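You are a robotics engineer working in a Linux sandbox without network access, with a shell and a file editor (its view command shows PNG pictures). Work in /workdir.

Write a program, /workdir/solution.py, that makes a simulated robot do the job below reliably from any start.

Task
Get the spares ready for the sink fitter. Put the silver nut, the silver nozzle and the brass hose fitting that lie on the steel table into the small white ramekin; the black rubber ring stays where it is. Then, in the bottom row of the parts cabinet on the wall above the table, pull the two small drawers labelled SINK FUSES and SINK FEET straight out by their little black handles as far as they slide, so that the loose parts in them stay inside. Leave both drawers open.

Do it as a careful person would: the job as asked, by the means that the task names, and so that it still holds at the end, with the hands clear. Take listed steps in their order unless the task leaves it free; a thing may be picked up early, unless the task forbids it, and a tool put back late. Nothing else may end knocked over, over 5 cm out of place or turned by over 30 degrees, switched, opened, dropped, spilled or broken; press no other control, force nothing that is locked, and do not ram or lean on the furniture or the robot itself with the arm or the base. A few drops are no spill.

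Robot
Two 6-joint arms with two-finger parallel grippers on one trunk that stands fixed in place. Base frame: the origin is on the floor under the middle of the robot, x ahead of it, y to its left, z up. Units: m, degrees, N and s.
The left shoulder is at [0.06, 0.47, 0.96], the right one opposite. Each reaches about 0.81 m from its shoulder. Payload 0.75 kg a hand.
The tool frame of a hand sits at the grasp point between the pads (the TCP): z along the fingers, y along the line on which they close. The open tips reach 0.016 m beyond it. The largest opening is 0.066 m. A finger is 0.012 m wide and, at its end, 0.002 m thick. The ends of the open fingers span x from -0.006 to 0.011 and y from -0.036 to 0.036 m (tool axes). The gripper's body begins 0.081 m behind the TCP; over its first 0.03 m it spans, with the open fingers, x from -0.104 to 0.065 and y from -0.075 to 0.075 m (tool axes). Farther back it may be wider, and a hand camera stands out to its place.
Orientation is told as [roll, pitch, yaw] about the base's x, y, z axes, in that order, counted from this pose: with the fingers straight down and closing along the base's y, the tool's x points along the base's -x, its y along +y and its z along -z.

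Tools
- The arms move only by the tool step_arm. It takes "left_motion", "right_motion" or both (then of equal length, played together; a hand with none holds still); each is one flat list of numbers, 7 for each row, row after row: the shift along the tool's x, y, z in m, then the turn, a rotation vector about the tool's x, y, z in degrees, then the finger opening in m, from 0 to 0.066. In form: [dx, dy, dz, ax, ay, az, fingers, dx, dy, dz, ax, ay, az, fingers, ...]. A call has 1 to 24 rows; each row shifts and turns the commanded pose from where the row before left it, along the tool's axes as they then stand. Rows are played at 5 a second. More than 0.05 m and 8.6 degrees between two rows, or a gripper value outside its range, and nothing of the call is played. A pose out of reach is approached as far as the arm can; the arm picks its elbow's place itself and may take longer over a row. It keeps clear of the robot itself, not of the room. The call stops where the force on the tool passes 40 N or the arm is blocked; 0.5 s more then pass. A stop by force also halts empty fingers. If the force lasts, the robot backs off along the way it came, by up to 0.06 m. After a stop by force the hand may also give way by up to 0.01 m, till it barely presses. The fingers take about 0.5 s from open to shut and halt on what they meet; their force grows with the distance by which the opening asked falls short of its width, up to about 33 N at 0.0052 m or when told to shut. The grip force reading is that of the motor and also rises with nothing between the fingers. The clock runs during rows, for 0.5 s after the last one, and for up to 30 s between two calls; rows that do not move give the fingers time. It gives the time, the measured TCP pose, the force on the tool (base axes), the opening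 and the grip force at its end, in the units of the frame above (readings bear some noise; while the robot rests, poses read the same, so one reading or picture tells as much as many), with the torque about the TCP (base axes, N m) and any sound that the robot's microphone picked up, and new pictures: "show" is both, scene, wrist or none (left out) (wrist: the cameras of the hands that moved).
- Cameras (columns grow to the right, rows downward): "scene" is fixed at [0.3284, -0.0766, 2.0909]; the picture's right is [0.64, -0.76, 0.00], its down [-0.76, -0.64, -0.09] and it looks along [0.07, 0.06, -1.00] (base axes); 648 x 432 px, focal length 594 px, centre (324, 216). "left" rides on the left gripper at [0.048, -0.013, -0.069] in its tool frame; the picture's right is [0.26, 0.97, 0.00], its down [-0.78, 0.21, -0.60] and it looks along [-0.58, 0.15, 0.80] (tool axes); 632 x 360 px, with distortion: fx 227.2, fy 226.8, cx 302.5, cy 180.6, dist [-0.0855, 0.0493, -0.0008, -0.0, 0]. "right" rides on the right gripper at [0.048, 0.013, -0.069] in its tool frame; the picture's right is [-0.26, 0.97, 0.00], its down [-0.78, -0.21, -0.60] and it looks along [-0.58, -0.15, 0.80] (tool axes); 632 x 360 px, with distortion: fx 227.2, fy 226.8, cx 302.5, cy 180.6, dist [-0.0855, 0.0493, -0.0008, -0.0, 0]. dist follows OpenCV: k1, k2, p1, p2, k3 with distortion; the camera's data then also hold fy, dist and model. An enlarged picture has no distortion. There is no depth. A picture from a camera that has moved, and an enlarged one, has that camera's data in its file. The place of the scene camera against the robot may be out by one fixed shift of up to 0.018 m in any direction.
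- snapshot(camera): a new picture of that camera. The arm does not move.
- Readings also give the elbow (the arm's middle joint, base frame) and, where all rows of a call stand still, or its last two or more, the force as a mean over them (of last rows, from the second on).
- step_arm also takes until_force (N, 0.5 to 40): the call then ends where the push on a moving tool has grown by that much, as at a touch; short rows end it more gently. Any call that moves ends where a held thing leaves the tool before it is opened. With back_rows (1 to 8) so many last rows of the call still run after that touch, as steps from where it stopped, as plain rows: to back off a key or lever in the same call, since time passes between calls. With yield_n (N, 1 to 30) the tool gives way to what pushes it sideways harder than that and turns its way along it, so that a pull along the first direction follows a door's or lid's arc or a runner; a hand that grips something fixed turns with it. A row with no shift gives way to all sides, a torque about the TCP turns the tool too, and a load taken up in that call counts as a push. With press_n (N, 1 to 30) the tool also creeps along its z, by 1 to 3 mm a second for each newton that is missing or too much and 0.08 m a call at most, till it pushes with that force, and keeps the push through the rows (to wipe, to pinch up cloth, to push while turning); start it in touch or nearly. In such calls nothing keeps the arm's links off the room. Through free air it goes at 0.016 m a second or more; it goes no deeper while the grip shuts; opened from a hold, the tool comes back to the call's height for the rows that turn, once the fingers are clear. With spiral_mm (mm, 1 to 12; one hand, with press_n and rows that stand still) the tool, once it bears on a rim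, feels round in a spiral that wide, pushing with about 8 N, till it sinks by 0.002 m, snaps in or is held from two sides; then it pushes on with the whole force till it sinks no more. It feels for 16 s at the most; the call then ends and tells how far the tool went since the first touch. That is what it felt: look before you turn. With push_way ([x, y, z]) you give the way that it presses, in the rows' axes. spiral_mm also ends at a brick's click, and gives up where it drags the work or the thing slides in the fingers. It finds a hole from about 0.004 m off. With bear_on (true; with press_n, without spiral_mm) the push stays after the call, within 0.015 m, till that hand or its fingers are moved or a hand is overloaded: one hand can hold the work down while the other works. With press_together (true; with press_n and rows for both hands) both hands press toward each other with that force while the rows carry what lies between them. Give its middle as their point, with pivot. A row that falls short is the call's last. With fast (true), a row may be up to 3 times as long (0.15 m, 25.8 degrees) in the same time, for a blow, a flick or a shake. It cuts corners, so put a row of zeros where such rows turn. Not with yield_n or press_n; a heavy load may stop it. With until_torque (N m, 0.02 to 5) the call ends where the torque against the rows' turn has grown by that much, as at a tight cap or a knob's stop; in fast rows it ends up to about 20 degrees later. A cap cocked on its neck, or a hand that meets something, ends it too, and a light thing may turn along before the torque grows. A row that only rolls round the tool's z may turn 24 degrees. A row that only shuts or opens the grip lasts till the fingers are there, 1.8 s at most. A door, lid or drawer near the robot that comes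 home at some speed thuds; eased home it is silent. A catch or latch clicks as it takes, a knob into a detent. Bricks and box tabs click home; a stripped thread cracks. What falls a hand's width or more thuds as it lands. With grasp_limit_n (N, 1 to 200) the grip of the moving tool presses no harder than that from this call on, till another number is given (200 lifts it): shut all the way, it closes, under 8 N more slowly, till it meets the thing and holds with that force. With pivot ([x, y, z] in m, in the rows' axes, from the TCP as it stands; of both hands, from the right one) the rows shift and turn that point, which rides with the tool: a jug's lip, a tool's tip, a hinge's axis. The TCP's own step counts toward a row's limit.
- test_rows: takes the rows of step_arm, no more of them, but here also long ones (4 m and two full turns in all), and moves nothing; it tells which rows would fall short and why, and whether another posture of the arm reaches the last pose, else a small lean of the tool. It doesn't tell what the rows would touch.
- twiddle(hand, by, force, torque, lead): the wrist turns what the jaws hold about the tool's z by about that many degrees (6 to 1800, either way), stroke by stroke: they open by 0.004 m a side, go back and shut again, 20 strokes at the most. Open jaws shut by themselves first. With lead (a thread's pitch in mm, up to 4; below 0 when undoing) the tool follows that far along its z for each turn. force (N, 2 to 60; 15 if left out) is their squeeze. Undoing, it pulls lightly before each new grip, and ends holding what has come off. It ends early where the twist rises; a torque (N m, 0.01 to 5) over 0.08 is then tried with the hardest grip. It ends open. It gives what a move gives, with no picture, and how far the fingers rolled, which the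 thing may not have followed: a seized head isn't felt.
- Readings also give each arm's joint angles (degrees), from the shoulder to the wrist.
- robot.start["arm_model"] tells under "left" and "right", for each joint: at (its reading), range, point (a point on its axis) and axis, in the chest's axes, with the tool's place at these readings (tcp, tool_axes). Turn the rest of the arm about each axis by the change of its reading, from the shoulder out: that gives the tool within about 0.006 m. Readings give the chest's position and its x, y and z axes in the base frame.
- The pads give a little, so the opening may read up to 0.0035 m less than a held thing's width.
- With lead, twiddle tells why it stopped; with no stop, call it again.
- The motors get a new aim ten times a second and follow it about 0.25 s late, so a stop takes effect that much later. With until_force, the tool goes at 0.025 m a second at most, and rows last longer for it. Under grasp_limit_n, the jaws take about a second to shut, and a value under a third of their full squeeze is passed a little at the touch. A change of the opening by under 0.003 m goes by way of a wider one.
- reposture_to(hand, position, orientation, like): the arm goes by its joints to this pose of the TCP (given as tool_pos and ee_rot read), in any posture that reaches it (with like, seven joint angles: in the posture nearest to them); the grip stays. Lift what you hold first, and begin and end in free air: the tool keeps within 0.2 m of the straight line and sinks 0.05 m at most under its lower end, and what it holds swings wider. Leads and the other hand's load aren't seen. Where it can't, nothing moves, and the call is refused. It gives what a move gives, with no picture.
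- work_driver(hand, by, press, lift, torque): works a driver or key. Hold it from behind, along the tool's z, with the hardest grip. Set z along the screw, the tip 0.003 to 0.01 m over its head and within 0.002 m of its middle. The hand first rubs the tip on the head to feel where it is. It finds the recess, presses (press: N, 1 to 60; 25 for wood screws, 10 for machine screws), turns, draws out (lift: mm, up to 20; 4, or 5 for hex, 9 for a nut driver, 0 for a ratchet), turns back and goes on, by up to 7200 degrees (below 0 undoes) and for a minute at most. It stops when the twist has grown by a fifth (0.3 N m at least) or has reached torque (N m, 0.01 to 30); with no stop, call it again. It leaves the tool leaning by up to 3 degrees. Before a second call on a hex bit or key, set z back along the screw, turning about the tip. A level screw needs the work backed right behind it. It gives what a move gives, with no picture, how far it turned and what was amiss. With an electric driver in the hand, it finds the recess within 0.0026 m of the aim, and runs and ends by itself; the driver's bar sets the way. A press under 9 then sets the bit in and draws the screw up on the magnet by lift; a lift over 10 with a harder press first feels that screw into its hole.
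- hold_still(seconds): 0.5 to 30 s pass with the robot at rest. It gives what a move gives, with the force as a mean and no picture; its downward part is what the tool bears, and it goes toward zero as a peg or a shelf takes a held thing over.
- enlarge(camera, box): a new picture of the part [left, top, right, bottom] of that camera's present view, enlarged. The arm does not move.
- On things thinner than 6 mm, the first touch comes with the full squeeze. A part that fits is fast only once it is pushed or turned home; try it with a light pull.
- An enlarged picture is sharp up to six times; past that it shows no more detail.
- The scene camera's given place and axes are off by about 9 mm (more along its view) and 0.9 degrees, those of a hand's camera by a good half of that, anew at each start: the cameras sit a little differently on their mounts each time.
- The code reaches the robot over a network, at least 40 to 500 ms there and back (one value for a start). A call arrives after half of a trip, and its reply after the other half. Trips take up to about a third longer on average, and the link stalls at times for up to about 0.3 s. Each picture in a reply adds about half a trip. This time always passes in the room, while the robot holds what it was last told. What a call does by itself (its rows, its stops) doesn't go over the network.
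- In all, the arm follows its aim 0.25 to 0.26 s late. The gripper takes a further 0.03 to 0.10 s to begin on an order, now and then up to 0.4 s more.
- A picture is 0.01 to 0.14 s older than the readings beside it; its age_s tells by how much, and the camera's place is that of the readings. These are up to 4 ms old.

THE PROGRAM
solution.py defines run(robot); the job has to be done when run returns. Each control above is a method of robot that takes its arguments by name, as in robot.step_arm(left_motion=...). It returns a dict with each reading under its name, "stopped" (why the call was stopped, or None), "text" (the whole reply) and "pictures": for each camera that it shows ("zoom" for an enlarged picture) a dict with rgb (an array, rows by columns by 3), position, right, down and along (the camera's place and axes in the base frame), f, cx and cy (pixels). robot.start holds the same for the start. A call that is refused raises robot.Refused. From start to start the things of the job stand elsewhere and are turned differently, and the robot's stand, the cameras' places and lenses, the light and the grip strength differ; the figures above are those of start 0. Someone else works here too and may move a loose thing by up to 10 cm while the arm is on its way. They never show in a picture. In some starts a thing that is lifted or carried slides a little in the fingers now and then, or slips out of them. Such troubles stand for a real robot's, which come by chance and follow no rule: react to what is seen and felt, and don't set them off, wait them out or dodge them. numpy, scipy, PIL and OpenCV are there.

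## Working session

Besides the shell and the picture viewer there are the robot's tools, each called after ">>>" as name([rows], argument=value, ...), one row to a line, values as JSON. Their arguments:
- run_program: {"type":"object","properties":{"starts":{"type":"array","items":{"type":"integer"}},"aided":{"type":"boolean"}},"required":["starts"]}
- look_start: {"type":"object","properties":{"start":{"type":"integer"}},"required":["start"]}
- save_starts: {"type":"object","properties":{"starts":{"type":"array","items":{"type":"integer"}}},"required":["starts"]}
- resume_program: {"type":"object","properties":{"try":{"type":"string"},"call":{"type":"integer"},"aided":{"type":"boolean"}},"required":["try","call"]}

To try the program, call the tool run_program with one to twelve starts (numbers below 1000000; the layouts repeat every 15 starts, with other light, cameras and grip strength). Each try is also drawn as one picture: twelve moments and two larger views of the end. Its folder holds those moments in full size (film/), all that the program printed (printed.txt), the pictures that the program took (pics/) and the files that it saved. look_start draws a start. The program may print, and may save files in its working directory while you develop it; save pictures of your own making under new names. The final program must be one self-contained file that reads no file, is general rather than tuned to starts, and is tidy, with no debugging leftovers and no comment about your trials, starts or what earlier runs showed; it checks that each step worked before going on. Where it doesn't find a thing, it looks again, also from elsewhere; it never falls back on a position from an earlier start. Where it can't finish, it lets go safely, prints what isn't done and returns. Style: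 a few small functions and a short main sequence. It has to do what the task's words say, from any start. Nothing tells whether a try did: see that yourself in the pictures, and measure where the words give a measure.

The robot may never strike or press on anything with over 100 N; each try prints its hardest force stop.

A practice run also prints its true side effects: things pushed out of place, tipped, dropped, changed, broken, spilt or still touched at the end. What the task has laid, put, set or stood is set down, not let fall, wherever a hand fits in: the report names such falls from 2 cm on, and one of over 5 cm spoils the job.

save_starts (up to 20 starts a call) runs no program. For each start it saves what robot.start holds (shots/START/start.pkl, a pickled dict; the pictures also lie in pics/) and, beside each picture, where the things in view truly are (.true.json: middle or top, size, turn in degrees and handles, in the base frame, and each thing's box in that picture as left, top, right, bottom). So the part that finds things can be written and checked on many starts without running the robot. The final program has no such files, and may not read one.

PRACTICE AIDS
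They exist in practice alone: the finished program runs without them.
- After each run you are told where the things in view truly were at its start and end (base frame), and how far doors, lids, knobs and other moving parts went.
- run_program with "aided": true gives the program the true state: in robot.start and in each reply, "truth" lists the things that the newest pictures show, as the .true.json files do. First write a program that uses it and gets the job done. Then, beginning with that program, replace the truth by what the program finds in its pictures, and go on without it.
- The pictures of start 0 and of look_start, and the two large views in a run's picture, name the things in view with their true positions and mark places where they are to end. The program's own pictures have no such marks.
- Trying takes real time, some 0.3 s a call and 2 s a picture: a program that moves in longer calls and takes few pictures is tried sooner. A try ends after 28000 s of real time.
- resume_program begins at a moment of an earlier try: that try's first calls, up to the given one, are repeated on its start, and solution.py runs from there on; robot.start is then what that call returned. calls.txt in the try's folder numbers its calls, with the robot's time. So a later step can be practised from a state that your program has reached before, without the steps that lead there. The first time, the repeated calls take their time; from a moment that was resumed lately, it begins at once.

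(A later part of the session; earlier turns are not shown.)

```bash
cd /workdir/dev; cat p1_model.py p2_sight.py
```

```text
"""Put three spares into the ramekin, then pull two labelled drawers fully open.

Every place comes from the pictures: known shapes are fitted to their edges, first
with the scene camera and then, close up, with the camera of the working hand.
The constants are the shapes of the robot, the furniture and the parts, in metres.
"""
import itertools
from collections import namedtuple
from contextlib import contextmanager

import cv2
import numpy as np
from scipy.optimize import least_squares
from scipy.spatial.transform import Rotation

PARTS = ("nut", "nozzle", "hose fitting")
LABELS = ("SINK FUSES", "SINK FEET")

# The robot.
SHOULDER = {"left": np.array([0.06, 0.47, 0.96]), "right": np.array([0.06, -0.47, 0.96])}
UPPER_ARM, FOREARM, HAND = 0.3059, 0.3, 0.1997
JOINT_LOW = np.radians([-170, -88, 15, -85, -100, -168])
JOINT_HIGH = np.radians([170, 80, 163, 85, 122, 168])
USUAL_ERROR = np.r_[np.radians([1.5, 1.5, 1.5, 4, 2.5, 2.5]), 0.012, 0.012, 0.006]    # of six joints and three axes
PLATE = np.array([[-0.24, -0.61, 0.0], [0.18, 0.61, 0.835]])
OTHER_ARM = {"left": np.array([[0, -0.65, 0], [0.26, -0.13, 1.35]]), "right": np.array([[0, 0.13, 0], [0.26, 0.65, 1.35]])}
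OPEN = 0.066
FINGER_CORNER = np.array([0.008, 0, 0.016])

# The furniture, in the room frame: its origin is on the floor under the handle of the
# cabinet's bottom right drawer, x runs left along the wall and y out of the wall.
TABLE = np.array([[-0.087, -0.165], [0.61, 0.199]])
TABLE_Z, FLOOR_Z = 0.88, 0.885    # its top, and the ramekin's floor
HANDLE_Z, COLUMN, ROW, FRONT, TRAVEL = 1.228, 0.105, 0.085, -0.026, 0.13
CABINET = np.array([[-0.056, -0.19, 1.19], [0.581, FRONT, 1.541]])
FURNITURE = np.array([
    CABINET,
    [[-0.035, -0.19, 1.22], [0.56, 0.004, 1.49]],     # its handles
    [[-1.5, -0.6, 0.0], [1.5, -0.19, 2.5]],           # wall
    [[-0.087, -0.19, 0.0], [0.61, -0.175, 0.96]],     # splashback
    [[-0.35, -0.19, 1.02], [-0.245, -0.065, 1.7]],    # can crusher
    [[-0.39, -0.19, 1.15], [-0.24, -0.06, 1.7]],      # its head
    [[0.385, 0.43, 0.0], [1.2, 1.5, 0.92]],           # side counter
    [[0.46, 0.45, 0.0], [1.2, 1.5, 1.03]],            # what stands on it
    [[0.6, 0.43, 0.0], [1.2, 1.5, 1.2]],
])
UP = np.array([0.0, 0, 1])


class Trouble(Exception):
    """A step did not work out."""


# ---------------------------------------------------------------- geometry

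def rot(axes, angles):
    return Rotation.from_euler(axes, angles, degrees=True).as_matrix()


def frame(place, turn=np.eye(3)):
    """One pose or an array of poses, as 4 x 4 matrices."""
    pose = np.zeros((*np.broadcast_shapes(np.shape(place)[:-1], turn.shape[:-2]), 4, 4))
    pose[..., :3, :3], pose[..., :3, 3], pose[..., 3, 3] = turn, place, 1
    return pose


def apply(pose, points):
    return np.asarray(points) @ np.swapaxes(pose[..., :3, :3], -1, -2) + pose[..., :3, 3]


def length(v):
    return np.linalg.norm(v, axis=-1)


def unit(v):
    return v / np.maximum(length(v), 1e-12)[..., None]


def between(start, end, shares):
    """Poses along the straight way from one pose to another."""
    shares = np.reshape(shares, (-1, 1))
    turn = Rotation.from_matrix(end[:3, :3] @ start[:3, :3].T).as_rotvec()
    return frame(start[:3, 3] + shares * (end - start)[:3, 3],
                 Rotation.from_rotvec(shares * turn).as_matrix() @ start[:3, :3])


def degrees_apart(a, b):
    return Rotation.from_matrix(a[:3, :3] @ b[:3, :3].T).magnitude() * 180 / np.pi


def upright(pose):
    return pose[2, 2] > 0.9


def levelling(pose):
    """The least turn that brings a pose's z axis upright."""
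    return Rotation.align_vectors([UP], [pose[:3, 2]])[0].as_matrix()


def standing(pose):
    """A pose's turn, set level if it is about upright."""
    return levelling(pose) @ pose[:3, :3] if upright(pose) else pose[:3, :3]


def pitch_of(poses):
    """How steeply the fingers point down, in radians."""
    return np.arcsin(-poses[..., 2, 2])


def pointing(heading, pitch):
    """Tool axes with level jaws and the fingers `pitch` degrees below the horizon."""
    return rot("ZY", np.stack(np.broadcast_arrays(heading, 90 + pitch), -1))


def forward(side, q):
    """Elbow places and tool poses for joint angles."""
    upper = Rotation.from_euler("ZY", q[..., :2])
    fore = upper * Rotation.from_rotvec(q[..., 2:3] * [0, 1, 0])
    tool = (fore * Rotation.from_euler("ZYZ", q[..., 3:])).as_matrix()
    elbow = SHOULDER[side] + upper.apply(UPPER_ARM * UP)
    return elbow, frame(elbow + fore.apply(FOREARM * UP) + HAND * tool[..., 2], tool)


def inverse(side, pose):
    """Joint angles for tool poses; the elbow comes out straight where they are too far."""
    x, y, z = (pose[..., :3, 3] - HAND * pose[..., :3, 2] - SHOULDER[side]).T
    bend = np.arccos(np.clip((x * x + y * y + z * z - UPPER_ARM ** 2 - FOREARM ** 2) / (2 * UPPER_ARM * FOREARM), -1, 1))
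    lean = np.arctan2(np.hypot(x, y), z) - np.arctan2(FOREARM * np.sin(bend), UPPER_ARM + FOREARM * np.cos(bend))
    fore = Rotation.from_euler("ZY", np.stack([np.arctan2(y, x), lean + bend], -1))
    m = (fore.inv().as_matrix() @ pose[..., :3, :3]).T
    way = np.copysign(1, m[2, 0])
    return np.stack([np.arctan2(y, x), lean, bend, np.arctan2(way * m[2, 1], way * m[2, 0]),
                     way * np.arccos(np.clip(m[2, 2], -1, 1)), np.arctan2(way * m[1, 2], -way * m[0, 2])], -1)


def reachable(q):
    return np.all((q > JOINT_LOW) & (q < JOINT_HIGH), -1) & (abs(q[..., 4]) > 0.15)


def gripper_balls(opening):
    """Balls (x, y, z, radius) in the tool frame that stand for the gripper."""
    balls = [[x, side * (opening / 2 + thick), 0.016 - back, 0] for back in np.linspace(0, 0.06, 16)
             for x in (0.008 + 0.28 * back, -0.003 - 0.36 * back) for thick in (0, 0.002 + 0.42 * back) for side in (-1, 1)]
    balls += [[x, y, -0.09, 0.018] for x in (-0.01, 0.01) for y in np.linspace(-0.062, 0.062, 7)]
    balls += [[0.052, y, -0.08, 0.014] for y in (-0.013, 0.013)]
    balls += [[-0.098, 0, -0.11, 0.03], [-0.065, 0, -0.12, 0.025]]
    return np.array(balls + [[0, 0, z, 0.038] for z in (-0.125, -0.16, -0.2)])


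def spread_out(poses, points):
    """The same points, carried by each of an array of poses."""
    return points @ poses[:, :3, :3].transpose(0, 2, 1) + poses[:, None, :3, 3]


def box_gap(points, box):
    beyond = np.maximum(box[0] - points, points - box[1])
    return length(np.maximum(beyond, 0)) + np.minimum(beyond.max(-1), 0)


def tube_gap(points, place, inner, outer, top):
    """Distance to an upright tube that stands on the table."""
    section = np.stack([length(points[..., :2] - place[:2]), points[..., 2]], -1)
    return box_gap(section, np.array([[inner, 0], [outer, top]]))


# ---------------------------------------------------------------- shapes
# A shape gives the points and tangents of the edges that it shows to an eye.

def strokes(lines, step):
    """Points and tangents along polylines."""
    points, tangents = [], []
    for line in map(np.array, lines):
        way = np.r_[0, np.cumsum(length(np.diff(line, axis=0)))]
        at = np.arange(way[-1] % step / 2, way[-1], step)
        points.append(np.stack([np.interp(at, way, axis) for axis in line.T], 1))
        tangents.append(unit(np.diff(line, axis=0))[np.searchsorted(way, at, "right") - 1])
    return np.concatenate(points), np.concatenate(tangents)


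class Turned:
    """A solid given by rings (radius, height in mm), of which the first `hexagons` have six sides."""

    def __init__(self, rings, hexagons=0, ribs=()):
        self.rings, self.hexagons = np.array(rings) / 1000, hexagons
        self.ribs = [np.array(edge) / 1000 @ rot("z", angle) for edge in ribs for angle in np.arange(14) * 360 / 14]
        self.radius, self.height = self.rings.max(0)
        out, up = np.diff([[0, 0], *self.rings, [0, self.height]], axis=0).T
        ridges = np.flatnonzero(out[:-1] * up[1:] >= up[:-1] * out[1:])
        self.loops = [self.ring(k, np.linspace(0, 2 * np.pi, 7 if k < hexagons else 37)) for k in ridges]
        self.hull, self.middle = np.concatenate(self.loops), UP * self.height / 2

    def ring(self, k, angles):
        radius, height = self.rings[k]
        return np.stack([radius * np.cos(angles), radius * np.sin(angles), height + 0 * angles], -1)

    def resting(self, place, turn=np.eye(3), level=TABLE_Z):
        """Its pose when it rests on a level, turned so, with its middle over `place`."""
        return frame([*(place - turn @ self.middle)[:2], level - (self.hull @ turn[2]).min()], turn)

    def turns(self, way):
        """The turns at which it can rest "upright", "fallen" over or "leaning" on something."""
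        fallen = (104, 180) if self.hexagons else (90, 131, 180)
        tilts = {"upright": (0,), "fallen": fallen, "leaning": (0, 20, 40, 60, 80, *fallen)}[way]
        return [rot("ZYZ", [yaw, tilt, roll]) for tilt in tilts for yaw in range(0, 360 if tilt % 180 else 1, 15)
                for roll in ((10, 30, 50) if self.hexagons else (0,))]

    def __call__(self, eye):
        lines = self.loops + self.ribs
        for k, (radius, height) in enumerate(self.rings):
            if k and height - self.rings[k - 1, 1] > 0.003:
                graze = np.arccos(radius / max(length(eye[:2]), radius)) * np.array([-1, 1])
                sides = np.arange(6) * np.pi / 3 if k < self.hexagons else np.arctan2(eye[1], eye[0]) + graze
                lines += list(np.stack([self.ring(k - 1, sides), self.ring(k, sides)], 1))
        points, tangents = strokes(lines, self.radius / 7)
        x, y, z = (points + unit(eye - points) * np.linspace(0.001, 3 * self.radius, 40)[:, None, None]).T
        flat = np.cos(np.arctan2(y, x) % (np.pi / 3) - np.pi / 6) / np.cos(np.pi / 6)
        out = np.hypot(x, y) * np.where(z < np.r_[0, self.rings[:, 1]][self.hexagons], flat, 1)
        seen = np.all(out > np.interp(z, self.rings[:, 1], self.rings[:, 0], 0, 0) - 0.0003, 1)
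        return points[seen], tangents[seen]


SHAPES = {    # the most distinct first, which is the order in which they are looked for
    "ramekin": Turned([(35.5, 0), (38.1, 2), (42, 42), (37.9, 42)]),
    "ring": Turned([(23, 0), (23, 5), (15.5, 5)]),
    "nut": Turned([(13.5, 0), (15, 1.3), (15, 7.4), (13.5, 9), (6.2, 9), (8, 10.5), (8, 15.3), (6.5, 17)],
                  ribs=[[(15, y, 1.3), (15, y, 7.4)] for y in (-1.2, 1.2)]),
    "hose fitting": Turned([(11.5, 0), (13, 1.7), (13, 10), (11.5, 11.7), (4.3, 11.7), (6.4, 13.2),
                            *[(6.4 + (step == 0), z + step) for z in (20.5, 27.7, 34.8) for step in (-0.9, 0, 0.9)],
                            (6.4, 36.5), (4.8, 38)], 4),
    "nozzle": Turned([(9.7, 0), (11, 1.5), (11, 6.3), (9.7, 8.2), (5, 8.2), (7, 9.5), (7, 22.5), (5.5, 24), (2, 24)], 4),
}


def fingertips(width):
    corners = np.array([(11.1, 6.8, 2), (8, 1.5, 16), (8, 0, 16), (-1.8, 0, 16), (-6.5, 1.1, 2)]) / 1000
    outline = strokes([(corners + [0, width / 2, 0]) * [1, side, 1] for side in (-1, 1)], 0.0006)
    return lambda eye: outline


def drawer_fronts(handles, step, faces=True):
    """The shape of the drawer fronts, or of their handles alone, that have their middles at these places."""
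    bend = np.linspace(0, np.pi / 2, 6)
    half = np.r_[[[0.028, FRONT, 0]], 0.0125 * np.c_[np.cos(bend), np.sin(bend) - 1, 0 * bend] + [0.0155, 0, 0]]
    bar = np.r_[half, half[::-1] * [-1, 1, 1]]
    face = np.array([[x * 0.0475, FRONT, 0.014 + z * 0.038] for x, z in [(-1, -1), (1, -1), (1, 1), (-1, 1), (-1, -1)]])

    def shape(eye):
        lines = []
        for place in handles:
            flank = 0.004 * unit(np.cross(np.gradient(bar, axis=0), eye - bar - place))
            lines += [place + bar + flank, place + bar - flank] + [place + face] * faces
        return strokes(lines, step)
    return shape


def handle_place(column, row=0, pulled=0.0):
    return np.array([column * COLUMN, pulled, HANDLE_Z + row * ROW])


def table_and_cabinet(edge_step, handle_step):
    """The shape of the two tops and the cabinet's handles; the finer its step, the more each counts."""
    tops = [[[x, y, z] for x, y in [(right, back), (right, front), (left, front), (left, back)]]
            for ((right, back), (left, front)), z in [(TABLE, TABLE_Z), (CABINET[:, :2] - [0, 0.004], CABINET[1, 2])]]
    edges = strokes(tops, edge_step)
    handles = drawer_fronts([handle_place(*cell) for cell in np.ndindex(6, 4)], handle_step, faces=False)
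    return lambda eye: [np.concatenate(both) for both in zip(edges, handles(eye))]


# ---------------------------------------------------------------- seeing

# The score is the share of an outline that lies on edges; the merit also counts the outline's length.
Fit = namedtuple("Fit", "score merit pose")
NO_FIT = Fit(0, -np.inf, np.eye(4))


class View:
    """A picture free of distortion, its camera's pose and the run of its edges."""

    def __init__(self, picture, correction=np.eye(4)):
        self.rgb, self.f = picture["rgb"], picture["f"]
        self.size = np.array(self.rgb.shape[1::-1])
        self.centre = np.array([picture["cx"], picture["cy"]]) - 0.5
        self.pose = correction @ frame(picture["position"], np.transpose([picture[k] for k in ("right", "down", "along")]))
        self.eye = self.pose[:3, 3]
        self.fields, self.unexplained = {}, np.ones(self.rgb.shape[:2], np.uint8)
        self.backdrop = None    # an earlier view from the same place, whose edges don't count

    def project(self, points):
        local = (points - self.eye) @ self.pose[:3, :3]
        return self.centre + self.f * local[..., :2] / np.maximum(local[..., 2:], 1e-3)

    def shows(self, points):
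        pixels = self.project(points)
        return np.all((pixels >= 0) & (pixels < self.size - 1), -1)

    def colours(self, points):
        """The picture's colours at a two-dimensional array of points."""
        return cv2.remap(self.rgb, self.project(points).astype(np.float32), None, cv2.INTER_LINEAR).astype(float)

    def explain(self, outside, inside=None):
        """Leave the edges within a thing's corners, but for those in its hollow, out of all further fits."""
        for value, points in enumerate([outside] if inside is None else [outside, inside]):
            cv2.fillConvexPoly(self.unexplained, cv2.convexHull(self.project(points).astype(np.int32)), value)
        self.fields = {}

    def edges(self, grain, blur):
        """Per pixel, twice the direction across its edge, as a vector as long as the edge is clear."""
        key = round(2 * max(grain, 1)) / 2, round(blur)
        if key not in self.fields and key[1]:
            self.fields[key] = cv2.GaussianBlur(self.edges(grain, 0), (0, 0), key[1])
        elif key not in self.fields:
            image = cv2.GaussianBlur(np.log(self.rgb.astype(np.float32) + 20), (0, 0), key[0])
            dy, dx = np.gradient(image * key[0], axis=(0, 1))
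            double = ((dx + 1j * dy) ** 2).mean(-1)
            size = np.sqrt(abs(double)) + 1e-9
            usual = cv2.GaussianBlur(size, (0, 0), 6 * key[0]) + 0.004
            double *= np.tanh((size / usual) ** 2 / 2) / size ** 2
            field = np.stack([double.real, double.imag], -1).astype(np.float32)
            self.fields[key] = self.unexplained[..., None] * (field - (self.backdrop.edges(grain, 0) if self.backdrop else 0))
        return self.fields[key]

    def agreement(self, points, tangents, moves, grain, blur=0.0):
        """How well an outline lies on edges, after each move (a shift and a small turn about its middle)."""
        run = (self.project(points + 1e-4 * tangents) - self.project(points)) @ [1, 1j]
        spans = length(np.cross(tangents, unit(points - self.eye)))
        across = -np.exp(2j * np.angle(run)) * spans / spans.sum()
        weights = np.stack([across.real, across.imag], -1).astype(np.float32).ravel()
        scale = self.f / length(points.mean(0) - self.eye)
        edges, axes = self.edges(grain * scale, blur * scale), np.eye(3)[:, None]
        effect = np.concatenate([[points - self.eye], axes + 0 * points, np.cross(axes, points - points.mean(0))])
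        effect = (effect @ self.pose[:3, :3]).transpose(2, 0, 1).astype(np.float32)
        scores = []
        for some in np.array_split(np.c_[np.ones(len(moves)), moves].astype(np.float32), len(moves) // 1000 + 1):
            x, y, depth = some @ effect
            zoom, (cx, cy) = np.float32(self.f) / np.maximum(depth, 1e-3), self.centre.astype(np.float32)
            found = cv2.remap(edges, x * zoom + cx, y * zoom + cy, cv2.INTER_LINEAR)
            scores.append(found.reshape(len(some), -1) @ weights)
        return np.concatenate(scores)

    def outline(self, shape, pose):
        points, tangents = shape(apply(np.linalg.inv(pose), self.eye))
        return apply(pose, points), tangents @ pose[:3, :3].T

    def leeway(self, point, across, along, tilt=0, yaw=0):
        """Rows of moves: so far across and along the line of sight, so many degrees of tilt and of yaw."""
        ray = unit(point - self.eye)
        side = unit(np.cross(ray, self.pose[:3, 0]))
        moves = np.diag(np.radians([0, 0, 0, tilt, tilt, yaw]))
        moves[:3, :3] = across * side, across * np.cross(ray, side), along * ray
        return moves

    def fit(self, shape, pose, leeway, grain, blur, tries=2000, rounds=16, toll=0.0):
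        """The pose, within the leeway, at which a shape lies best on the edges, less a toll for moving it."""
        random = np.random.default_rng(0)
        points, tangents = self.outline(shape, pose)
        shares = random.uniform(-1, 1, (tries, len(leeway)))
        for width in np.linspace(blur, 0, rounds):
            tolls = toll * (1 - width / blur) * (shares ** 2).sum(1)
            best = shares[np.argsort(tolls - self.agreement(points, tangents, shares @ leeway, grain, width))[:40]]
            a, b, c = best[random.integers(40, size=(3, 400))]
            stray = random.uniform(0, 1, (400, 1)) * (b - c) + 0.02 * width / blur * random.normal(size=a.shape)
            shares = np.r_[best, np.clip(a + stray, -1, 1)]
        move, middle = best[0] @ leeway, points.mean(0)
        pose = frame(middle + move[:3], Rotation.from_rotvec(move[3:]).as_matrix()) @ frame(-middle) @ pose
        points, tangents = self.outline(shape, pose)
        score = self.agreement(points, tangents, np.zeros((1, 6)), grain)[0] / max(self.shows(points).mean(), 0.6)
        return Fit(score, (score - 0.15) * np.sqrt(len(points)), pose)


def best_of(fits, count=1):
    return sorted(fits, key=lambda fit: -fit.merit)[:count]


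def right_colour(view, name, pose):
    """Whether what lies at this pose is brass, black or silver, as the thing of that name is."""
    shape = SHAPES[name]
    body = shape.hull * [0.75, 0.75, 1] if name != "ring" else shape.ring(1, np.arange(40)) * [0.85, 0.85, 1]
    around = apply(pose, shape.middle) + 2 * shape.radius * np.c_[np.cos(np.arange(60)), np.sin(np.arange(60)), np.zeros(60)]
    around = around[view.shows(around)]
    if not len(around):
        return False
    own, table = (np.median(view.colours(points[None])[0], 0) + 10 for points in (apply(pose, body), around))
    red, green, blue = np.log(own / table)
    return green < -0.15 if name == "ring" else (red - blue > 0.27) == (name == "hose fitting")


def lettering(ink):
    """Writing, cropped and brought to a standard size and contrast."""
    rows, columns = np.flatnonzero(ink.max(1) > 0.5), np.flatnonzero(ink.max(0) > 0.5)
    ink = cv2.resize(ink[rows[0]:rows[-1] + 1, columns[0]:columns[-1] + 1], (100, 12), interpolation=cv2.INTER_AREA)
    ink = cv2.GaussianBlur(ink, (0, 0), 0.8)
    return (ink - ink.mean()) / (ink.std() + 1e-6)


def label_misfit(view, room, handle, text):
    """How unlike the text the label over a handle is, with the letters' widths left free."""
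    x, z = np.meshgrid(np.linspace(0.039, -0.039, 260), np.linspace(0.0435, 0.0235, 66))
    grey = view.colours(apply(room, handle + np.stack([x, FRONT + 0 * x, z], -1))).mean(-1)
    dark, light = np.percentile(grey, [3, 80])
    if light < dark + 20:
        return np.inf
    typed = cv2.putText(np.zeros((80, 45 * len(text)), np.uint8), text, (10, 60), cv2.FONT_HERSHEY_SIMPLEX, 2, 255, 7)
    seen, wanted = lettering(np.clip((light - grey) / (light - dark), 0, 1)), lettering(typed / 255)
    total = np.r_[0, np.full(99, np.inf)]
    for cost in ((seen[:, :, None] - wanted[:, None]) ** 2).mean(0):
        total = cost + np.min([total + 0.3, np.r_[np.inf, total[:-1]], np.r_[np.inf, np.inf, total[:-2]] + 0.3], 0)
    return total[-1] / 100


class World:
    """The room and the things on its table, as last seen."""

    def __init__(self, robot):
        self.robot = robot
        self.things = {}    # name: pose, of what stands on the table
        self.stowed = {}    # name: pose from the ramekin's middle, of the parts that are in it
        self.pulled = {}    # column: how far that drawer of the bottom row is out
        self.backdrop = None    # the scene camera's view of the table without the things
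        self.find_room()

    def find_room(self):
        """Fit the table and the cabinet, and correct the scene camera so that they come out level."""
        coarse, fine = table_and_cabinet(0.008, 0.02), table_and_cabinet(0.012, 0.012)
        guesses = [frame([0.6, 0, 0], rot("z", yaw)) @ frame([-0.2, 0, 0]) for yaw in range(0, 181, 5)]
        for reply in (self.robot.start, None, None):
            picture = (reply or self.robot.snapshot(camera="scene"))["pictures"]["scene"]
            view = View(picture)
            rough = [view.fit(coarse, pose, np.diag([0.25, 0.25, 0.01, 0, 0, 0.05]), 0.002, 0.008, 16000, 8) for pose in guesses]
            fit, = best_of(view.fit(fine, fit.pose, view.leeway(fit.pose[:3, 3] + UP, 0.025, 0.06, 3, 3), 0.001, 0.006, 10000, 30, 0.05)
                           for fit in best_of(rough, 8))
            if fit.score > 0.22:
                self.correction = frame(view.eye, levelling(fit.pose)) @ frame(-view.eye)
                self.correction[2, 3] -= (self.correction @ fit.pose)[2, 3]
                self.room, self.scene = self.correction @ fit.pose, View(picture, self.correction)
                return
        raise Trouble("the table and the cabinet were not found")

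    def places(self, step, margin):
        """A grid of places on the table."""
        low, high = TABLE + [[margin], [-margin]]
        lines = [np.linspace(a, b, int((b - a) / step) + 2) for a, b in zip(low, high)]
        return apply(self.room, list(itertools.product(*lines, [TABLE_Z])))

    def middle(self, name):
        return apply(self.things[name], SHAPES[name].middle)

    def table_view(self, zoom=4):
        """The scene camera's view of the table, pieced together from enlargements."""
        view = View(self.robot.snapshot(camera="scene")["pictures"]["scene"], self.correction)
        spots = np.concatenate([self.places(0.02, 0) + height * UP for height in (0, 0.04)])
        pixels, tile = view.project(spots[view.shows(spots)]).astype(int), view.size // zoom
        low = np.maximum(pixels.min(0) - 3, 0)
        corners = np.minimum(low + np.unique((pixels - low) // tile, axis=0) * tile, view.size - tile)
        low, high = corners.min(0), corners.max(0) + tile
        rgb = cv2.resize(view.rgb[low[1]:high[1], low[0]:high[0]], None, fx=zoom, fy=zoom)
        for corner in corners:
            box = [int(v) for v in (*corner, *corner + tile)]
            piece = self.robot.enlarge(camera="scene", box=box)["pictures"]["zoom"]
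            x, y = (corner - low) * zoom
            patch = rgb[y:y + view.size[1], x:x + view.size[0]]
            patch[:] = np.clip(piece["rgb"] * np.median((patch + 1.0) / (piece["rgb"] + 1.0), (0, 1)), 0, 255)
        return View({**piece, "rgb": rgb, "cx": piece["cx"] + x, "cy": piece["cy"] + y}, self.correction)

    def drawers(self):
        """The boxes that the pulled drawers fill."""
        return [np.array([[column * COLUMN - 0.05, FRONT, 1.2], [column * COLUMN + 0.05, FRONT + out, 1.28]])
                for column, out in self.pulled.items()]

    def hidden(self, point, eye):
        """Whether the cabinet or one of its drawers stands between a point and an eye."""
        ray = apply(np.linalg.inv(self.room), np.linspace(point, eye, 60))
        return any(box_gap(ray, box).min() < 0.004 for box in [CABINET, *self.drawers()])

    def in_sight(self, point):
        """Whether the scene camera can see a point."""
        return self.scene.shows(point) and not self.hidden(point, self.scene.eye)

    def off_table(self, points):
        """How far points lie beyond the table's edge."""
        return box_gap(apply(np.linalg.inv(self.room), points)[..., :2], TABLE)

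    def off_centre(self, point):
        """How far a point is from the ramekin's axis."""
        return length((point - self.middle("ramekin"))[:2]) if "ramekin" in self.things else np.inf

    def search(self, view, name, way):
        """The good fits of a thing that rests in this way: leaning in the ramekin, else on the table."""
        shape, rough, good = SHAPES[name], [], []
        least = 0.25 if name == "hose fitting" else 0.33    # its colour tells much
        places, level, reach, tilt = self.places(0.125, 0.06), TABLE_Z, 0.06, 3
        if way == "leaning":
            places, level, reach, tilt = [self.middle("ramekin")], FLOOR_Z, 0.027, 12
        slide, tries = np.c_[reach * self.room[:3, :2].T, np.zeros((2, 3))], int(2.2e6 * reach ** 2)
        for place in places:
            rough += best_of((view.fit(shape, shape.resting(place, turn, level), slide, 0.0005, 0.001, tries, 4)
                              for turn in shape.turns(way)), 24 // len(places))
        for fit in best_of(rough, 16):
            fit = view.fit(shape, fit.pose, view.leeway(fit.pose[:3, 3], 0.002, 0.01, tilt, 13), 0.0005, 0.0005, 500, 8)
            place = apply(fit.pose, shape.middle)
            possible = name == "ramekin" or not 0.027 < self.off_centre(place) < 0.048
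            if fit.score > least and possible and self.in_sight(place) and right_colour(view, name, fit.pose):
                good.append(fit)
        return good

    def survey(self, names=SHAPES):
        """Look for things with the scene camera. Gives the fits of those that it sees."""
        view, seen = self.table_view(), {}
        view.backdrop = self.backdrop
        for name in names:
            ways = ["upright", "fallen"] + ["leaning"] * ("ramekin" in self.things)
            fits = self.search(view, name, ways.pop(-1 if name in self.stowed else 0))
            if name in PARTS and not any(fit.score > 0.4 for fit in fits):
                fits += [fit for way in ways for fit in self.search(view, name, way)]
            if fits:
                shape, pose, seen[name] = SHAPES[name], best_of(fits)[0].pose, best_of(fits)[0]
                place = apply(pose, shape.middle)
                self.note(name, pose)
                hollow = apply(pose, shape.loops[-1] * [0.93, 0.93, 1]) if name == "ramekin" else None
                view.explain(place + 1.1 * (apply(pose, shape.hull) - place), hollow)
        if not self.backdrop and all(name in seen for name in ("ramekin", *PARTS)):
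            self.backdrop = view
        return seen

    def note(self, name, pose):
        """Take note that a thing has come to rest about this pose, in the ramekin or on the table."""
        shape, place = SHAPES[name], apply(pose, SHAPES[name].middle)
        if name in PARTS and self.off_centre(place) < 0.04:
            self.things.pop(name, None)
            self.stowed[name] = frame(-self.middle("ramekin")) @ shape.resting(place, pose[:3, :3], FLOOR_Z)
        else:
            self.things[name] = shape.resting(place, standing(pose))

    def lose(self, name, pose):
        """Take note that a part fell from this pose: into the ramekin if that is below, else to a place unknown."""
        self.note(name, pose)
        self.things.pop(name, None)

    def left_out(self):
        """The parts that aren't known to be in the ramekin."""
        return [name for name in PARTS if name in self.things or name not in self.stowed]

    def tubes(self, skip=()):
        """The things on the table and in the ramekin as upright tubes: middle, inner and outer radius, top."""
        things = {name: frame(self.middle("ramekin")) @ pose for name, pose in self.stowed.items() if "ramekin" in self.things}
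        for name, pose in {**things, **self.things}.items():
            if name not in skip:
                hull, middle = apply(pose, SHAPES[name].hull), apply(pose, SHAPES[name].middle)
                yield middle, 0.038 if name == "ramekin" else -1, length((hull - middle)[:, :2]).max(), hull[:, 2].max()

    def gaps(self, points, skip=()):
        """Distances from points to the furniture, less a margin, and to the things on the table."""
        local = apply(np.linalg.inv(self.room), points)
        with_handles = [box + [[0, 0, -0.01], [0, 0.03, 0]] for box in self.drawers()]
        gaps = [box_gap(local, box) - 0.012 for box in [*FURNITURE, *with_handles]]
        gaps += [box_gap(local, np.c_[TABLE, [0, TABLE_Z]]) + 0.004, box_gap(points, PLATE) - 0.01]
        return np.min(gaps + [tube_gap(points, *tube) for tube in self.tubes(skip)], 0)
```

```bash
cd /workdir/dev; cat p3_arm.py
```

```text
# ---------------------------------------------------------------- moving

def hand_balls(opening, load):
    if not load:
        return gripper_balls(opening)
    hull = apply(load[1], SHAPES[load[0]].hull[::3])
    return np.r_[gripper_balls(opening), np.c_[hull, np.zeros(len(hull))]]


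class Arm:
    """One arm. Its goals are true tool poses; it learns from its camera how far its readings are off them."""

    def __init__(self, side, world):
        self.side, self.world, self.robot = side, world, world.robot
        self.read(self.robot.start)
        self.aim, self.grip = self.reading, OPEN
        self.sag, self.slack = np.zeros(6), np.zeros(6)
        self.offsets, self.shift, self.bearings = np.zeros(6), np.zeros(3), []
        self.lens = View(self.robot.start["pictures"][side], np.linalg.inv(self.reading))
        self.mount = NO_FIT
        self.load = None    # the name of the part in the hand and its pose in the tool frame

    def order(self, control, **arguments):
        """Call a control of the robot and take in its readings."""
        try:
            reply = getattr(self.robot, control)(**arguments)
        except self.robot.Refused as refusal:
            raise Trouble(f"{control} was refused: {refusal}")
        self.read(reply)
        return reply

    def read(self, reply):
        turn = rot("xyz", reply[self.side + "_ee_rot"]) @ np.diag([-1.0, 1, -1])
        self.reading, self.width = frame(reply[self.side + "_tool_pos"], turn), reply[self.side + "_grip_width"]

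    def true(self, q):
        """Where the elbow and the tool truly are when the joints read so."""
        elbow, tool = forward(self.side, q + self.offsets)
        return elbow + self.shift, frame(self.shift) @ tool

    @property
    def angles(self):
        return inverse(self.side, self.reading)

    @property
    def pose(self):
        return self.true(self.angles)[1]

    def joints(self, poses):
        return inverse(self.side, frame(-self.shift) @ poses) - self.offsets

    def take_bearing(self, seen, known, turns):
        """Take note that what the hand sees at one pose lies at another, and fit its errors to all such notes.

        `turns` tells about which of the three axes the sighting shows a turn. The newest place is met exactly.
        """
        weights = np.r_[np.full(3, 1 / 0.0025), np.divide(turns, np.radians(1.5))]
        self.bearings.append((self.angles, np.linalg.inv(self.pose) @ seen, known, weights))
        q, in_hand, known, weights = map(np.array, zip(*self.bearings))

        def misses(errors):
            seen = frame(errors[6:]) @ forward(self.side, q + errors[:6])[1] @ in_hand
            return np.c_[(seen - known)[:, :3, 3], Rotation.from_matrix((seen @ np.linalg.inv(known))[:, :3, :3]).as_rotvec()]

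        errors = USUAL_ERROR * least_squares(lambda x: np.r_[(weights * misses(USUAL_ERROR * x)).ravel(), x], np.zeros(9), loss="soft_l1").x
        self.offsets, self.shift = errors[:6], errors[6:] - misses(errors)[-1, :3]

    @contextmanager
    def on_trial(self):
        """If a step fails, draw back and forget the bearings taken in it, as they may have been the cause."""
        trusted = self.offsets, self.shift, self.bearings[:]
        try:
            yield
        except Trouble:
            self.rest()
            self.offsets, self.shift, self.bearings = trusted
            raise

    def clearance(self, q, opening, skip=()):
        """Least gap, for each row of joint angles, between the arm with its load and all else."""
        balls, (elbow, tool) = hand_balls(opening, self.load), self.true(q)
        links = [np.linspace(elbow, end, 8, axis=1) for end in (apply(tool, -HAND * UP), (elbow + SHOULDER[self.side]) / 2)]
        points = np.concatenate([spread_out(tool, balls[:, :3]), *links], 1)
        gaps = np.minimum(self.world.gaps(points, skip), box_gap(points, OTHER_ARM[self.side]))
        return (gaps - np.r_[balls[:, 3], np.full(16, 0.045)]).min(1)

    def play(self, poses):
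        """Send the commanded pose through these poses. False if the arm stopped on the way."""
        steps = [self.aim]
        for pose in poses:
            parts = int(max(length((pose - steps[-1])[:3, 3]) / 0.045, degrees_apart(pose, steps[-1]) / 8)) + 1
            steps += list(between(steps[-1], pose, np.arange(1, parts + 1) / parts))
        for first in range(1, len(steps), 24):
            rows, aim = [], self.aim
            for pose in steps[first:first + 24]:
                step, aim = np.linalg.inv(aim) @ pose, pose
                rows += [*step[:3, 3], *Rotation.from_matrix(step[:3, :3]).as_rotvec(degrees=True), self.grip]
            reply = self.order("step_arm", **{self.side + "_motion": [float(v) for v in rows]})
            stopped = reply["stopped"] or "short" in reply["text"]
            self.aim, self.slack = (self.reading, -self.sag) if stopped else (aim, self.slack)
            if self.load and self.width < 0.004:
                (name, held), self.load = self.load, None
                self.world.lose(name, self.pose @ held)
                raise Trouble(f"the {name} slipped out of the fingers")
            if stopped:
                return False
        return True

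    def follow(self, path, pace):
        """Go along a path of joint angles, the command leading by the joints' sag and friction."""
        reach = length((self.reading[:3, 3] - SHOULDER[self.side])[:2])
        band = np.radians([0.13, 0.45 + 1.05 * reach, 0.3, 0.1, 0.17, 0.05])
        self.sag = np.clip(inverse(self.side, self.aim) - self.angles - self.slack, -0.045, 0.045)
        strides = np.maximum(length(np.diff(forward(self.side, path)[1][:, :3, 3], axis=0)) / pace,
                             abs(np.diff(path, axis=0)).max(1) / (3.5 * pace))
        way = np.r_[0, np.cumsum(strides + 1e-6)]
        t = np.linspace(0, 1, int(1.2 * way[-1]) + 3)
        q = np.stack([np.interp((t + t * t * (3 - 2 * t)) / 2 * way[-1], way, joint) for joint in path.T], 1)
        commands = []
        for k in range(len(q)):
            ahead = np.clip((q[min(k + 3, len(q) - 1)] - q[k]) / np.radians(0.15), -1, 1) ** 3
            self.slack = self.slack + ahead * band - abs(ahead) * self.slack
            commands.append(q[k] + self.sag + self.slack)
        commands = np.array(commands)
        commands[:, 2] = np.maximum(commands[:, 2], 0.15)
        return self.play(forward(self.side, commands)[1])

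    def glide(self, goal, pace=0.012):
        """Go straight to a pose."""
        path = self.joints(between(self.pose, goal, np.linspace(0, 1, 9)))
        if path[:, 2].min() < 0.15 or np.ptp(np.sign(path[:, 4])):
            raise Trouble(f"out of the {self.side} arm's reach")
        return self.follow(path, pace)

    def settle(self, goal, within):
        """Glide to a pose until the readings agree with it."""
        for _ in range(4):
            askew = degrees_apart(goal, self.pose) > 2
            if length((goal - self.pose)[:3, 3]) < within and not askew:
                return
            if not self.glide(goal if askew else frame(goal[:3, 3], self.pose[:3, :3])):
                break
        if length((goal - self.pose)[:3, 3]) > within + 0.008:
            raise Trouble(f"the {self.side} hand is held up")

    def pause(self):
        """Take back the lead that overcame the joints' friction, so that they don't creep on."""
        aim, self.slack = inverse(self.side, self.aim) - self.slack, np.zeros(6)
        self.play([forward(self.side, aim)[1]])

    def relax(self):
        """Stop pressing on whatever the hand touches."""
        self.slack = np.zeros(6)
        self.play([forward(self.side, self.angles + self.sag)[1]])

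    def lower(self, goal):
        """Sink to a pose, or onto what is in the way."""
        self.glide(frame(0.008 * UP) @ goal, 0.008)
        height, before = (self.pose - goal)[2, 3], np.inf
        while 0.003 < height < before - 0.002:
            self.glide(frame(max(height - 0.008, 0) * UP) @ goal, 0.008)
            height, before = (self.pose - goal)[2, 3], height
        self.relax()

    def fingers(self, opening):
        self.grip = float(np.clip(opening, 0, OPEN))
        self.play([self.aim] * 3)

    def back_off(self):
        """If the arm is close to something, shift the hand the way that gains the most room."""
        if self.clearance(self.angles[None], self.grip)[0] < 0.005:
            steps = 0.01 * unit(np.mgrid[-1:2, -1:2, -1:2].reshape(3, -1).T)
            paths = [self.joints(frame(count * steps) @ self.pose) for count in range(1, 6)]
            room = sum(np.where(reachable(q), self.clearance(q, self.grip), -1) for q in paths)
            self.glide(frame(5 * steps[room.argmax()]) @ self.pose)

    def detour(self, end):
        """A path of joint angles to `end`: the direct one if it is clear, else a short one by way of a third posture."""
        start, random = self.angles, np.random.default_rng(0)
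        first, last = self.clearance(np.array([start, end]), self.grip)
        best, least_cost, least_gap = None, np.inf, -np.inf
        for spread in [0] + [0.4, 0.2, 0.1, 0.04] * 60:
            via = best[15] + spread * random.normal(size=6) if spread else (start + end) / 2
            if spread and (not reachable(via) or via[4] * end[4] < 0 or via[2] < min(start[2], end[2])):
                continue
            path = np.r_[np.linspace(start, via, 16), np.linspace(via, end, 16)[1:]]
            way = np.r_[0, np.cumsum(length(np.diff(self.true(path)[1][:, :3, 3], axis=0)))]
            gaps, wanted = self.clearance(path, self.grip), np.minimum(first + 0.2 * way, last + 0.2 * (way[-1] - way))
            tight = (np.minimum(wanted, 0.025) - gaps).max()
            if not spread and tight < 0.002:
                return path
            cost = tight + 5 * max(min(first, last, 0) - gaps.min(), 0) + 0.04 * way[-1] + 0.004 * length(via - (start + end) / 2)
            if cost < least_cost:
                best, least_cost, least_gap = path, cost, gaps.min()
        if least_gap < min(first, last, 0) - 0.01:
            raise Trouble(f"no clear way for the {self.side} arm")
        return best

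    def travel(self, goal):
        """Go through free air to a pose."""
        end = self.joints(goal)
        if not reachable(end):
            raise Trouble(f"out of the {self.side} arm's reach")
        if end[4] * self.angles[4] < 0:
            self.flip_wrist(np.sign(end[4]))
        for _ in range(4):
            if self.follow(self.detour(end), 0.022 if self.load else 0.035) or length((goal - self.pose)[:3, 3]) < 0.02:
                return
        raise Trouble(f"the {self.side} arm keeps being stopped")

    def folded(self, lean, bend, wrist):
        """Joint angles that hold the hand over the robot's own plate, clear of the room."""
        return np.radians([-70 if self.side == "left" else 70, lean, bend, 0, wrist, 0])

    def flip_wrist(self, way):
        """Bend the wrist through straight to its other side: down for the table, up for the drawers."""
        self.travel(self.true(self.folded(-10, 102, -30 * way))[1])
        goal = forward(self.side, self.folded(-10, 102, 30 * way))[1]
        turn = Rotation.from_matrix(goal[:3, :3] @ np.diag([-1.0, 1, -1])).as_euler("xyz", degrees=True)
        like = [70, -21, 0, 113, 0, 30 * way, 0]
        self.order("reposture_to", hand=self.side, position=goal[:3, 3].tolist(), orientation=turn.tolist(), like=like)
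        self.aim = goal
        if degrees_apart(goal, self.reading) > 10:
            self.aim = self.reading
            raise Trouble(f"the {self.side} wrist did not come round")

    def rest(self):
        goal = self.true(self.folded(-16, 107, 74))[1]
        if length((goal - self.pose)[:3, 3]) > 0.04:
            self.back_off()
            self.travel(goal)

    def look(self, point, radius):
        """The hand camera's view of a ball round a point."""
        point, size = apply(np.linalg.inv(self.pose), point), self.lens.size
        half = size / 2 * np.clip(2 * radius * self.lens.f / length(point - self.lens.eye) / size[1], 0.25, 1)
        middle = np.clip(self.lens.project(apply(self.mount.pose, point)), half, size - half)
        box = [int(v) for v in (*middle - half, *middle + half)]
        picture = self.robot.enlarge(camera=self.side, box=box)["pictures"]["zoom"]
        self.reading = View(picture).pose @ np.linalg.inv(self.lens.pose)
        return View(picture, self.pose @ np.linalg.inv(self.reading @ self.mount.pose))

    def calibrate(self):
        """Learn from the fingertips how the camera sits on the hand, unless that is well known."""
        if self.mount.score < 0.9 and not self.load:
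            view = self.look(apply(self.pose, 0.01 * UP), 0.04)
            shape, pose = fingertips(self.width), self.pose
            pose = view.fit(shape, pose, view.leeway(pose[:3, 3], 0.016, 0.02), 0.0003, 0.0012, 60000).pose
            fit = view.fit(shape, pose, view.leeway(pose[:3, 3], 0.002, 0.004), 0.0003, 0.0003)
            if fit.score > max(self.mount.score, 0.5):
                self.mount = fit._replace(pose=self.mount.pose @ np.linalg.inv(self.pose) @ fit.pose)
```

```bash
cd /workdir/dev; sed -n 1,270p p4_job.py
```

```text
# ---------------------------------------------------------------- the parts

GRIP_HEIGHTS = {"nut": (0.0105, 0.0105), "nozzle": (0.0165, 0.013), "hose fitting": (0.0265, 0.0225)}    # highest, lowest
JAWS = 0.046
RIM = TABLE_Z + SHAPES["ramekin"].height
GRAIN = {**dict.fromkeys(SHAPES, 0.0003), "ramekin": 0.0006}


def find(arm, name, place, reach):
    """The best fit of a thing, however it may lie, within reach of a place; it scores nothing if it is half out of view."""
    shape, grain, fits = SHAPES[name], GRAIN[name], [NO_FIT]
    view = arm.look(place, shape.height + reach)
    tilt = min(250 * reach, 10)
    leeway = np.diag([reach, reach, min(reach, 0.025), *np.radians([tilt, tilt, 13])])
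    for way in ("upright", "fallen") if name in PARTS else ("upright",):
        guesses = [shape.resting(place, turn) for turn in shape.turns(way)]
        tries = int(1.5e6 * reach / len(guesses) ** 0.5)
        for fit in best_of((view.fit(shape, pose, leeway, grain, 4 * grain, tries) for pose in guesses), 6):
            fit = view.fit(shape, fit.pose, view.leeway(fit.pose[:3, 3], 0.003, 0.008, 4, 13), grain, grain)
            shown = view.shows(apply(fit.pose, shape.hull)).mean()
            if shown > 0.3 and arm.world.off_table(fit.pose[:3, 3]) < 0.02 and right_colour(view, name, fit.pose):
                fits.append(fit if shown > 0.75 else fit._replace(score=0))
    return best_of(fits)[0]


def track(arm, name, pose, reach, tilt):
    """The fit of a thing close to where the hand expects it."""
    shape, grain = SHAPES[name], GRAIN[name]
    view = arm.look(apply(pose, shape.middle), shape.height + reach)
    leeway = np.diag([reach, reach, reach, *np.radians([tilt, tilt, 13])])
    return view.fit(shape, pose, leeway, grain, 3 * grain, 20000, 20, toll=0.04)


def steer_by(arm, name, fit):
    """Learn from a fit of a thing on the table how far off the hand truly is."""
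    shape, place = SHAPES[name], arm.world.middle(name)
    arm.world.things[name] = known = shape.resting(place, standing(fit.pose))
    arm.take_bearing(fit.pose @ frame(shape.middle), known @ frame(shape.middle), np.multiply([1, 1, 0], upright(known)))


def spot(arm, name, reach):
    """Steer by a thing if the hand camera sees it about where it is thought to be. True if so."""
    place = arm.world.middle(name)
    near = find(arm, name, place, reach)
    there = near.score > 0.5 or near.score > max(0.36, find(arm, name, place, 0.06).score - 0.08)
    if there:
        steer_by(arm, name, near)
    return there


def close_in(arm, name, goal, within, reach):
    """Go to a pose beside a thing. True if the picture agrees that the hand is there."""
    arm.settle(goal, within)
    arm.pause()
    fit = track(arm, name, arm.world.things[name], reach, 3)
    if fit.score < 0.27:
        raise Trouble(f"lost sight of the {name}")
    steer_by(arm, name, fit)
    return length((goal - arm.pose)[:3, 3]) < within + 0.0005


def hand_turns(arm, place):
    """The ways in which a hand might point at a place."""
    x, y, _ = place - SHOULDER[arm.side]
    headings, pitches = np.meshgrid(np.degrees(np.arctan2(y, x)) + np.arange(-60, 61, 10), np.arange(25, 90, 5))
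    return pointing(headings.ravel(), pitches.ravel())


def ease(arm, poses, opening, skip=()):
    """How well an arm can take each pose: with room about it, a bent elbow and an untwisted wrist."""
    q = arm.joints(poses)
    value, able = np.full(len(q), -np.inf), reachable(q) & (q[:, 4] > 0.2)
    if able.any():
        q, gap = q[able], arm.clearance(q[able], opening, skip)
        comfort = np.interp(q[:, 2], [0, 0.47, 0.6], [-9.4, 1.4, 1.8]) - 0.2 * abs(q[:, 3]) - 0.15 * abs(q[:, 5])
        value[able] = np.where(gap > 0.001, 150 * np.minimum(gap, 0.005) + comfort, -np.inf)
    return value


def ramekin_pitch(arm):
    """The steepest pitch at which an arm reaches into the ramekin with ease."""
    place = arm.world.middle("ramekin") if "ramekin" in arm.world.things else arm.world.room[:3, 3] + TABLE_Z * UP
    turns = hand_turns(arm, place)
    value = ease(arm, frame(place + 0.01 * turns[:, :, 2] * [1, 1, 0], turns), 0.02, skip=SHAPES) - 0.5 * turns[:, 2, 2]
    return pitch_of(turns[value.argmax()])


def plan_grip(arm, name, pose):
    """The worth of an arm's best grip on a part that lies so, and the tool's pose for it.

    The grip is as deep, and as steep, as the way into the ramekin allows, and leaves the camera's view free.
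    """
    place, pitch = apply(pose, SHAPES[name].middle), np.clip(ramekin_pitch(arm), 0.6, 1.2)
    turns = hand_turns(arm, place)
    corner = [*place[:2], TABLE_Z + (np.interp(pitch, [0.7, 1.1], GRIP_HEIGHTS[name]) if upright(pose) else 0.003)]
    grips = frame(corner + 0.002 * np.cross(turns[:, :, 1], UP), turns) @ frame(-FINGER_CORNER)
    ways = [grips, grips @ frame(-0.03 * UP), grips @ frame(-0.06 * UP), frame(0.04 * UP) @ grips]
    sight = arm.world.gaps(np.linspace(place, apply(ways[1], arm.lens.eye), 12)[2:], [name]).min(0)
    value = np.min([ease(arm, way, JAWS, [name]) for way in ways], 0)
    value += 100 * np.minimum(sight - 0.01, 0) - abs(pitch_of(turns) - pitch)
    if not upright(pose):
        along = abs(turns[:, :, 1] @ pose[:3, 2])
        value -= 4 * np.minimum(along, np.arccos(along) + 0.3)
    return value.max(), grips[value.argmax()]


def plan_look(arm, place, tried=()):
    """The worth and the pose of a steep look at a place, past the fingers; from elsewhere and from farther than before."""
    side = arm.lens.eye[1]
    spots = np.array([[x, y, 0.1 + 0.03 * len(tried)] for x, y in ((0, 5 * side), (0.02, -7 * side))])
    poses = (frame(place, hand_turns(arm, place))[:, None] @ frame(-spots)).reshape(-1, 4, 4)
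    value = np.minimum(ease(arm, poses, arm.grip), ease(arm, frame(-0.015 * UP) @ poses, arm.grip))
    value -= 2 * abs(pitch_of(poses) - 1.15) + sum(3 * (length((poses - pose)[:, :3, 3]) < 0.06) for pose in tried)
    if arm.load:
        value -= 20 * np.maximum(arm.world.off_table(poses[:, :3, 3]), -0.08)
    return value.max(), poses[value.argmax()]


def face(arm, name):
    """Go to where the hand camera sees a thing, and sees it where the scene camera does."""
    world, reach, tried = arm.world, 0.02 if arm.bearings else 0.04, []
    for _ in range(3):
        place = world.middle(name)
        worth, pose = plan_look(arm, place, tried)
        if worth == -np.inf:
            raise Trouble(f"the {arm.side} arm has no view of the {name}")
        arm.travel(pose)
        arm.calibrate()
        if spot(arm, name, reach):
            return
        arm.rest()
        seen = world.survey([thing for thing in SHAPES if not arm.load or thing != arm.load[0]])
        if name not in seen:
            world.things.pop(name)
        if name not in world.things:
            break
        if length(world.middle(name) - place) < 0.008:
            reach, tried = 0.05, tried + [pose]
    raise Trouble(f"the {name} is no longer where it was")


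def pick_up(arm, name):
    world, shape = arm.world, SHAPES[name]
    arm.fingers(JAWS)
    face(arm, name)
    worth, grip = plan_grip(arm, name, world.things[name])
    if worth == -np.inf:
        raise Trouble(f"the {arm.side} arm has no grip on the {name}")
    arm.travel(grip @ frame(-0.06 * UP))
    close_in(arm, name, grip @ frame(-0.06 * UP), 0.008, 0.016)
    close_in(arm, name, grip @ frame(-0.025 * UP), 0.004, 0.008)
    any(close_in(arm, name, grip, 0.0015, 0.004) for _ in range(4))
    held = np.linalg.inv(arm.pose) @ world.things[name]
    arm.fingers(0)
    if arm.width < 0.007:
        arm.fingers(JAWS)
        raise Trouble(f"the fingers missed the {name}")
    arm.load = name, frame([0, -apply(held, shape.middle)[1], 0]) @ held
    del world.things[name]
    world.stowed.pop(name, None)
    arm.glide(frame(0.04 * UP) @ arm.pose)


def check_load(arm):
    """See whether the part has slid in the fingers."""
    name, held = arm.load
    fit = track(arm, name, arm.pose @ held, 0.01, 25)
    if fit.score > 0.33:
        arm.load = name, np.linalg.inv(arm.pose) @ fit.pose


def holding_over(load, places, turns, level):
    """Tool poses that hold a load's middle over these places, with its lowest point on a level."""
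    name, held = load
    places = places - turns @ apply(held, SHAPES[name].middle)
    places[..., 2] = level - (turns[..., 2, :] @ apply(held, SHAPES[name].hull).T).min(-1)
    return frame(places, turns)


def free_slots(world, name):
    """Places in the ramekin and their worth for a part: clear of the others, and leaving room for the next."""
    radius, grid = SHAPES[name].radius, np.mgrid[-0.024:0.025:0.004, -0.024:0.025:0.004, 0:1].reshape(3, -1).T
    grid = grid[length(grid) < 0.034 - radius]
    gaps = np.full(len(grid), 0.02)
    for place, inner, outer, _ in world.tubes(skip=["ramekin"]):
        gaps = np.minimum(gaps, length((world.middle("ramekin") + grid - place)[:, :2]) - outer)
    spare = np.minimum(gaps, length(grid - grid[:, None]) - radius).max(1) * (len(world.stowed) < len(PARTS) - 1)
    return world.middle("ramekin") + grid, 150 * (np.minimum(gaps - radius - 0.005, 0) + spare - spare.max())


def rise_to_clear(world, poses, balls):
    """By how much each pose has to be raised till the balls that it carries are clear of all things."""
    points, margins, rise = spread_out(poses, balls[:, :3]), balls[:, 3] + 0.002, np.zeros(len(poses))
    for place, inner, outer, top in world.tubes():
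        out = length(points[..., :2] - place[:2])
        over = (out > inner - margins) & (out < outer + margins)
        rise = np.maximum(rise, (over * (top + margins - points[..., 2])).max(1))
    return rise


def plan_release(arm, load, width):
    """The worth and the pose of the best hold for letting go of a load: low in the ramekin, and upright."""
    (name, held), balls, plans = load, hand_balls(width + 0.006, load), []
    slots, worth = free_slots(arm.world, name)
    for turn in hand_turns(arm, arm.world.middle("ramekin")):
        poses = holding_over(load, slots, turn, FLOOR_Z + 0.001)
        falls = rise_to_clear(arm.world, poses, balls)
        tilt = np.arccos(np.clip(turn[2] @ held[:3, 2], -1, 1))
        value = worth - 90 * falls - 300 * np.maximum(falls - 0.016, 0) - min(tilt, 0.8) ** 2
        plans += [(value[k], frame(falls[k] * UP) @ poses[k]) for k in np.argsort(-value)[:4]]
    value, poses = map(np.array, zip(*plans))
    value += np.minimum(ease(arm, poses, width, SHAPES), ease(arm, frame(0.05 * UP) @ poses, width, SHAPES))
    return value.max(), poses[value.argmax()]


def release_pose(arm):
    worth, pose = plan_release(arm, arm.load, arm.width)
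    if worth == -np.inf:
        raise Trouble(f"the {arm.side} arm can't reach into the ramekin")
    return pose


def over_rim(arm, pose):
    """A release pose, raised till the load hangs just over the rim, and drawn in from the ramekin's wall."""
    place = 0.3 * arm.world.middle("ramekin") + 0.7 * apply(pose @ arm.load[1], SHAPES[arm.load[0]].middle)
    return holding_over(arm.load, place, pose[:3, :3], RIM + 0.012)


def let_go(arm):
    """Open the fingers a little and lift them clear."""
    (name, held), arm.load = arm.load, None
    arm.world.note(name, arm.pose @ held)
    arm.fingers(arm.width + 0.009)
    arm.glide(frame(0.05 * UP) @ arm.pose, 0.008)


def put_in_ramekin(arm):
    """Carry the load low to the ramekin, lower it and let go; if it is held up on the way down, try again."""
    for short in (0.01, 0.01, 0.02):
        arm.travel(over_rim(arm, release_pose(arm)))
        if not spot(arm, "ramekin", 0.02):
            face(arm, "ramekin")
        check_load(arm)
        goal = release_pose(arm)
        arm.travel(over_rim(arm, goal))
        close_in(arm, "ramekin", over_rim(arm, goal), 0.005, 0.01)
        arm.lower(goal)
        if (arm.pose - goal)[2, 3] < short:
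            return let_go(arm)
        arm.glide(over_rim(arm, arm.pose))
    raise Trouble(f"the {arm.load[0]} doesn't go into the ramekin")


def set_down(arm):
    """Set the load on the table, straight below."""
    name, held = arm.load
    arm.lower(holding_over(arm.load, apply(arm.pose @ held, SHAPES[name].middle), arm.pose[:3, :3], TABLE_Z - 0.004))
    let_go(arm)


def put_on_table(arm, origin, taker):
    """Set the load down on a free place near its origin, where the taker has a good grip on it."""
    world, (name, _) = arm.world, arm.load
    arm.glide(frame(0.04 * UP) @ arm.pose)
    check_load(arm)
    held = arm.load[1]
    turns = hand_turns(arm, origin)
    tilts = np.arccos(np.clip(turns[:, 2] @ held[:3, 2], -1, 1))
```

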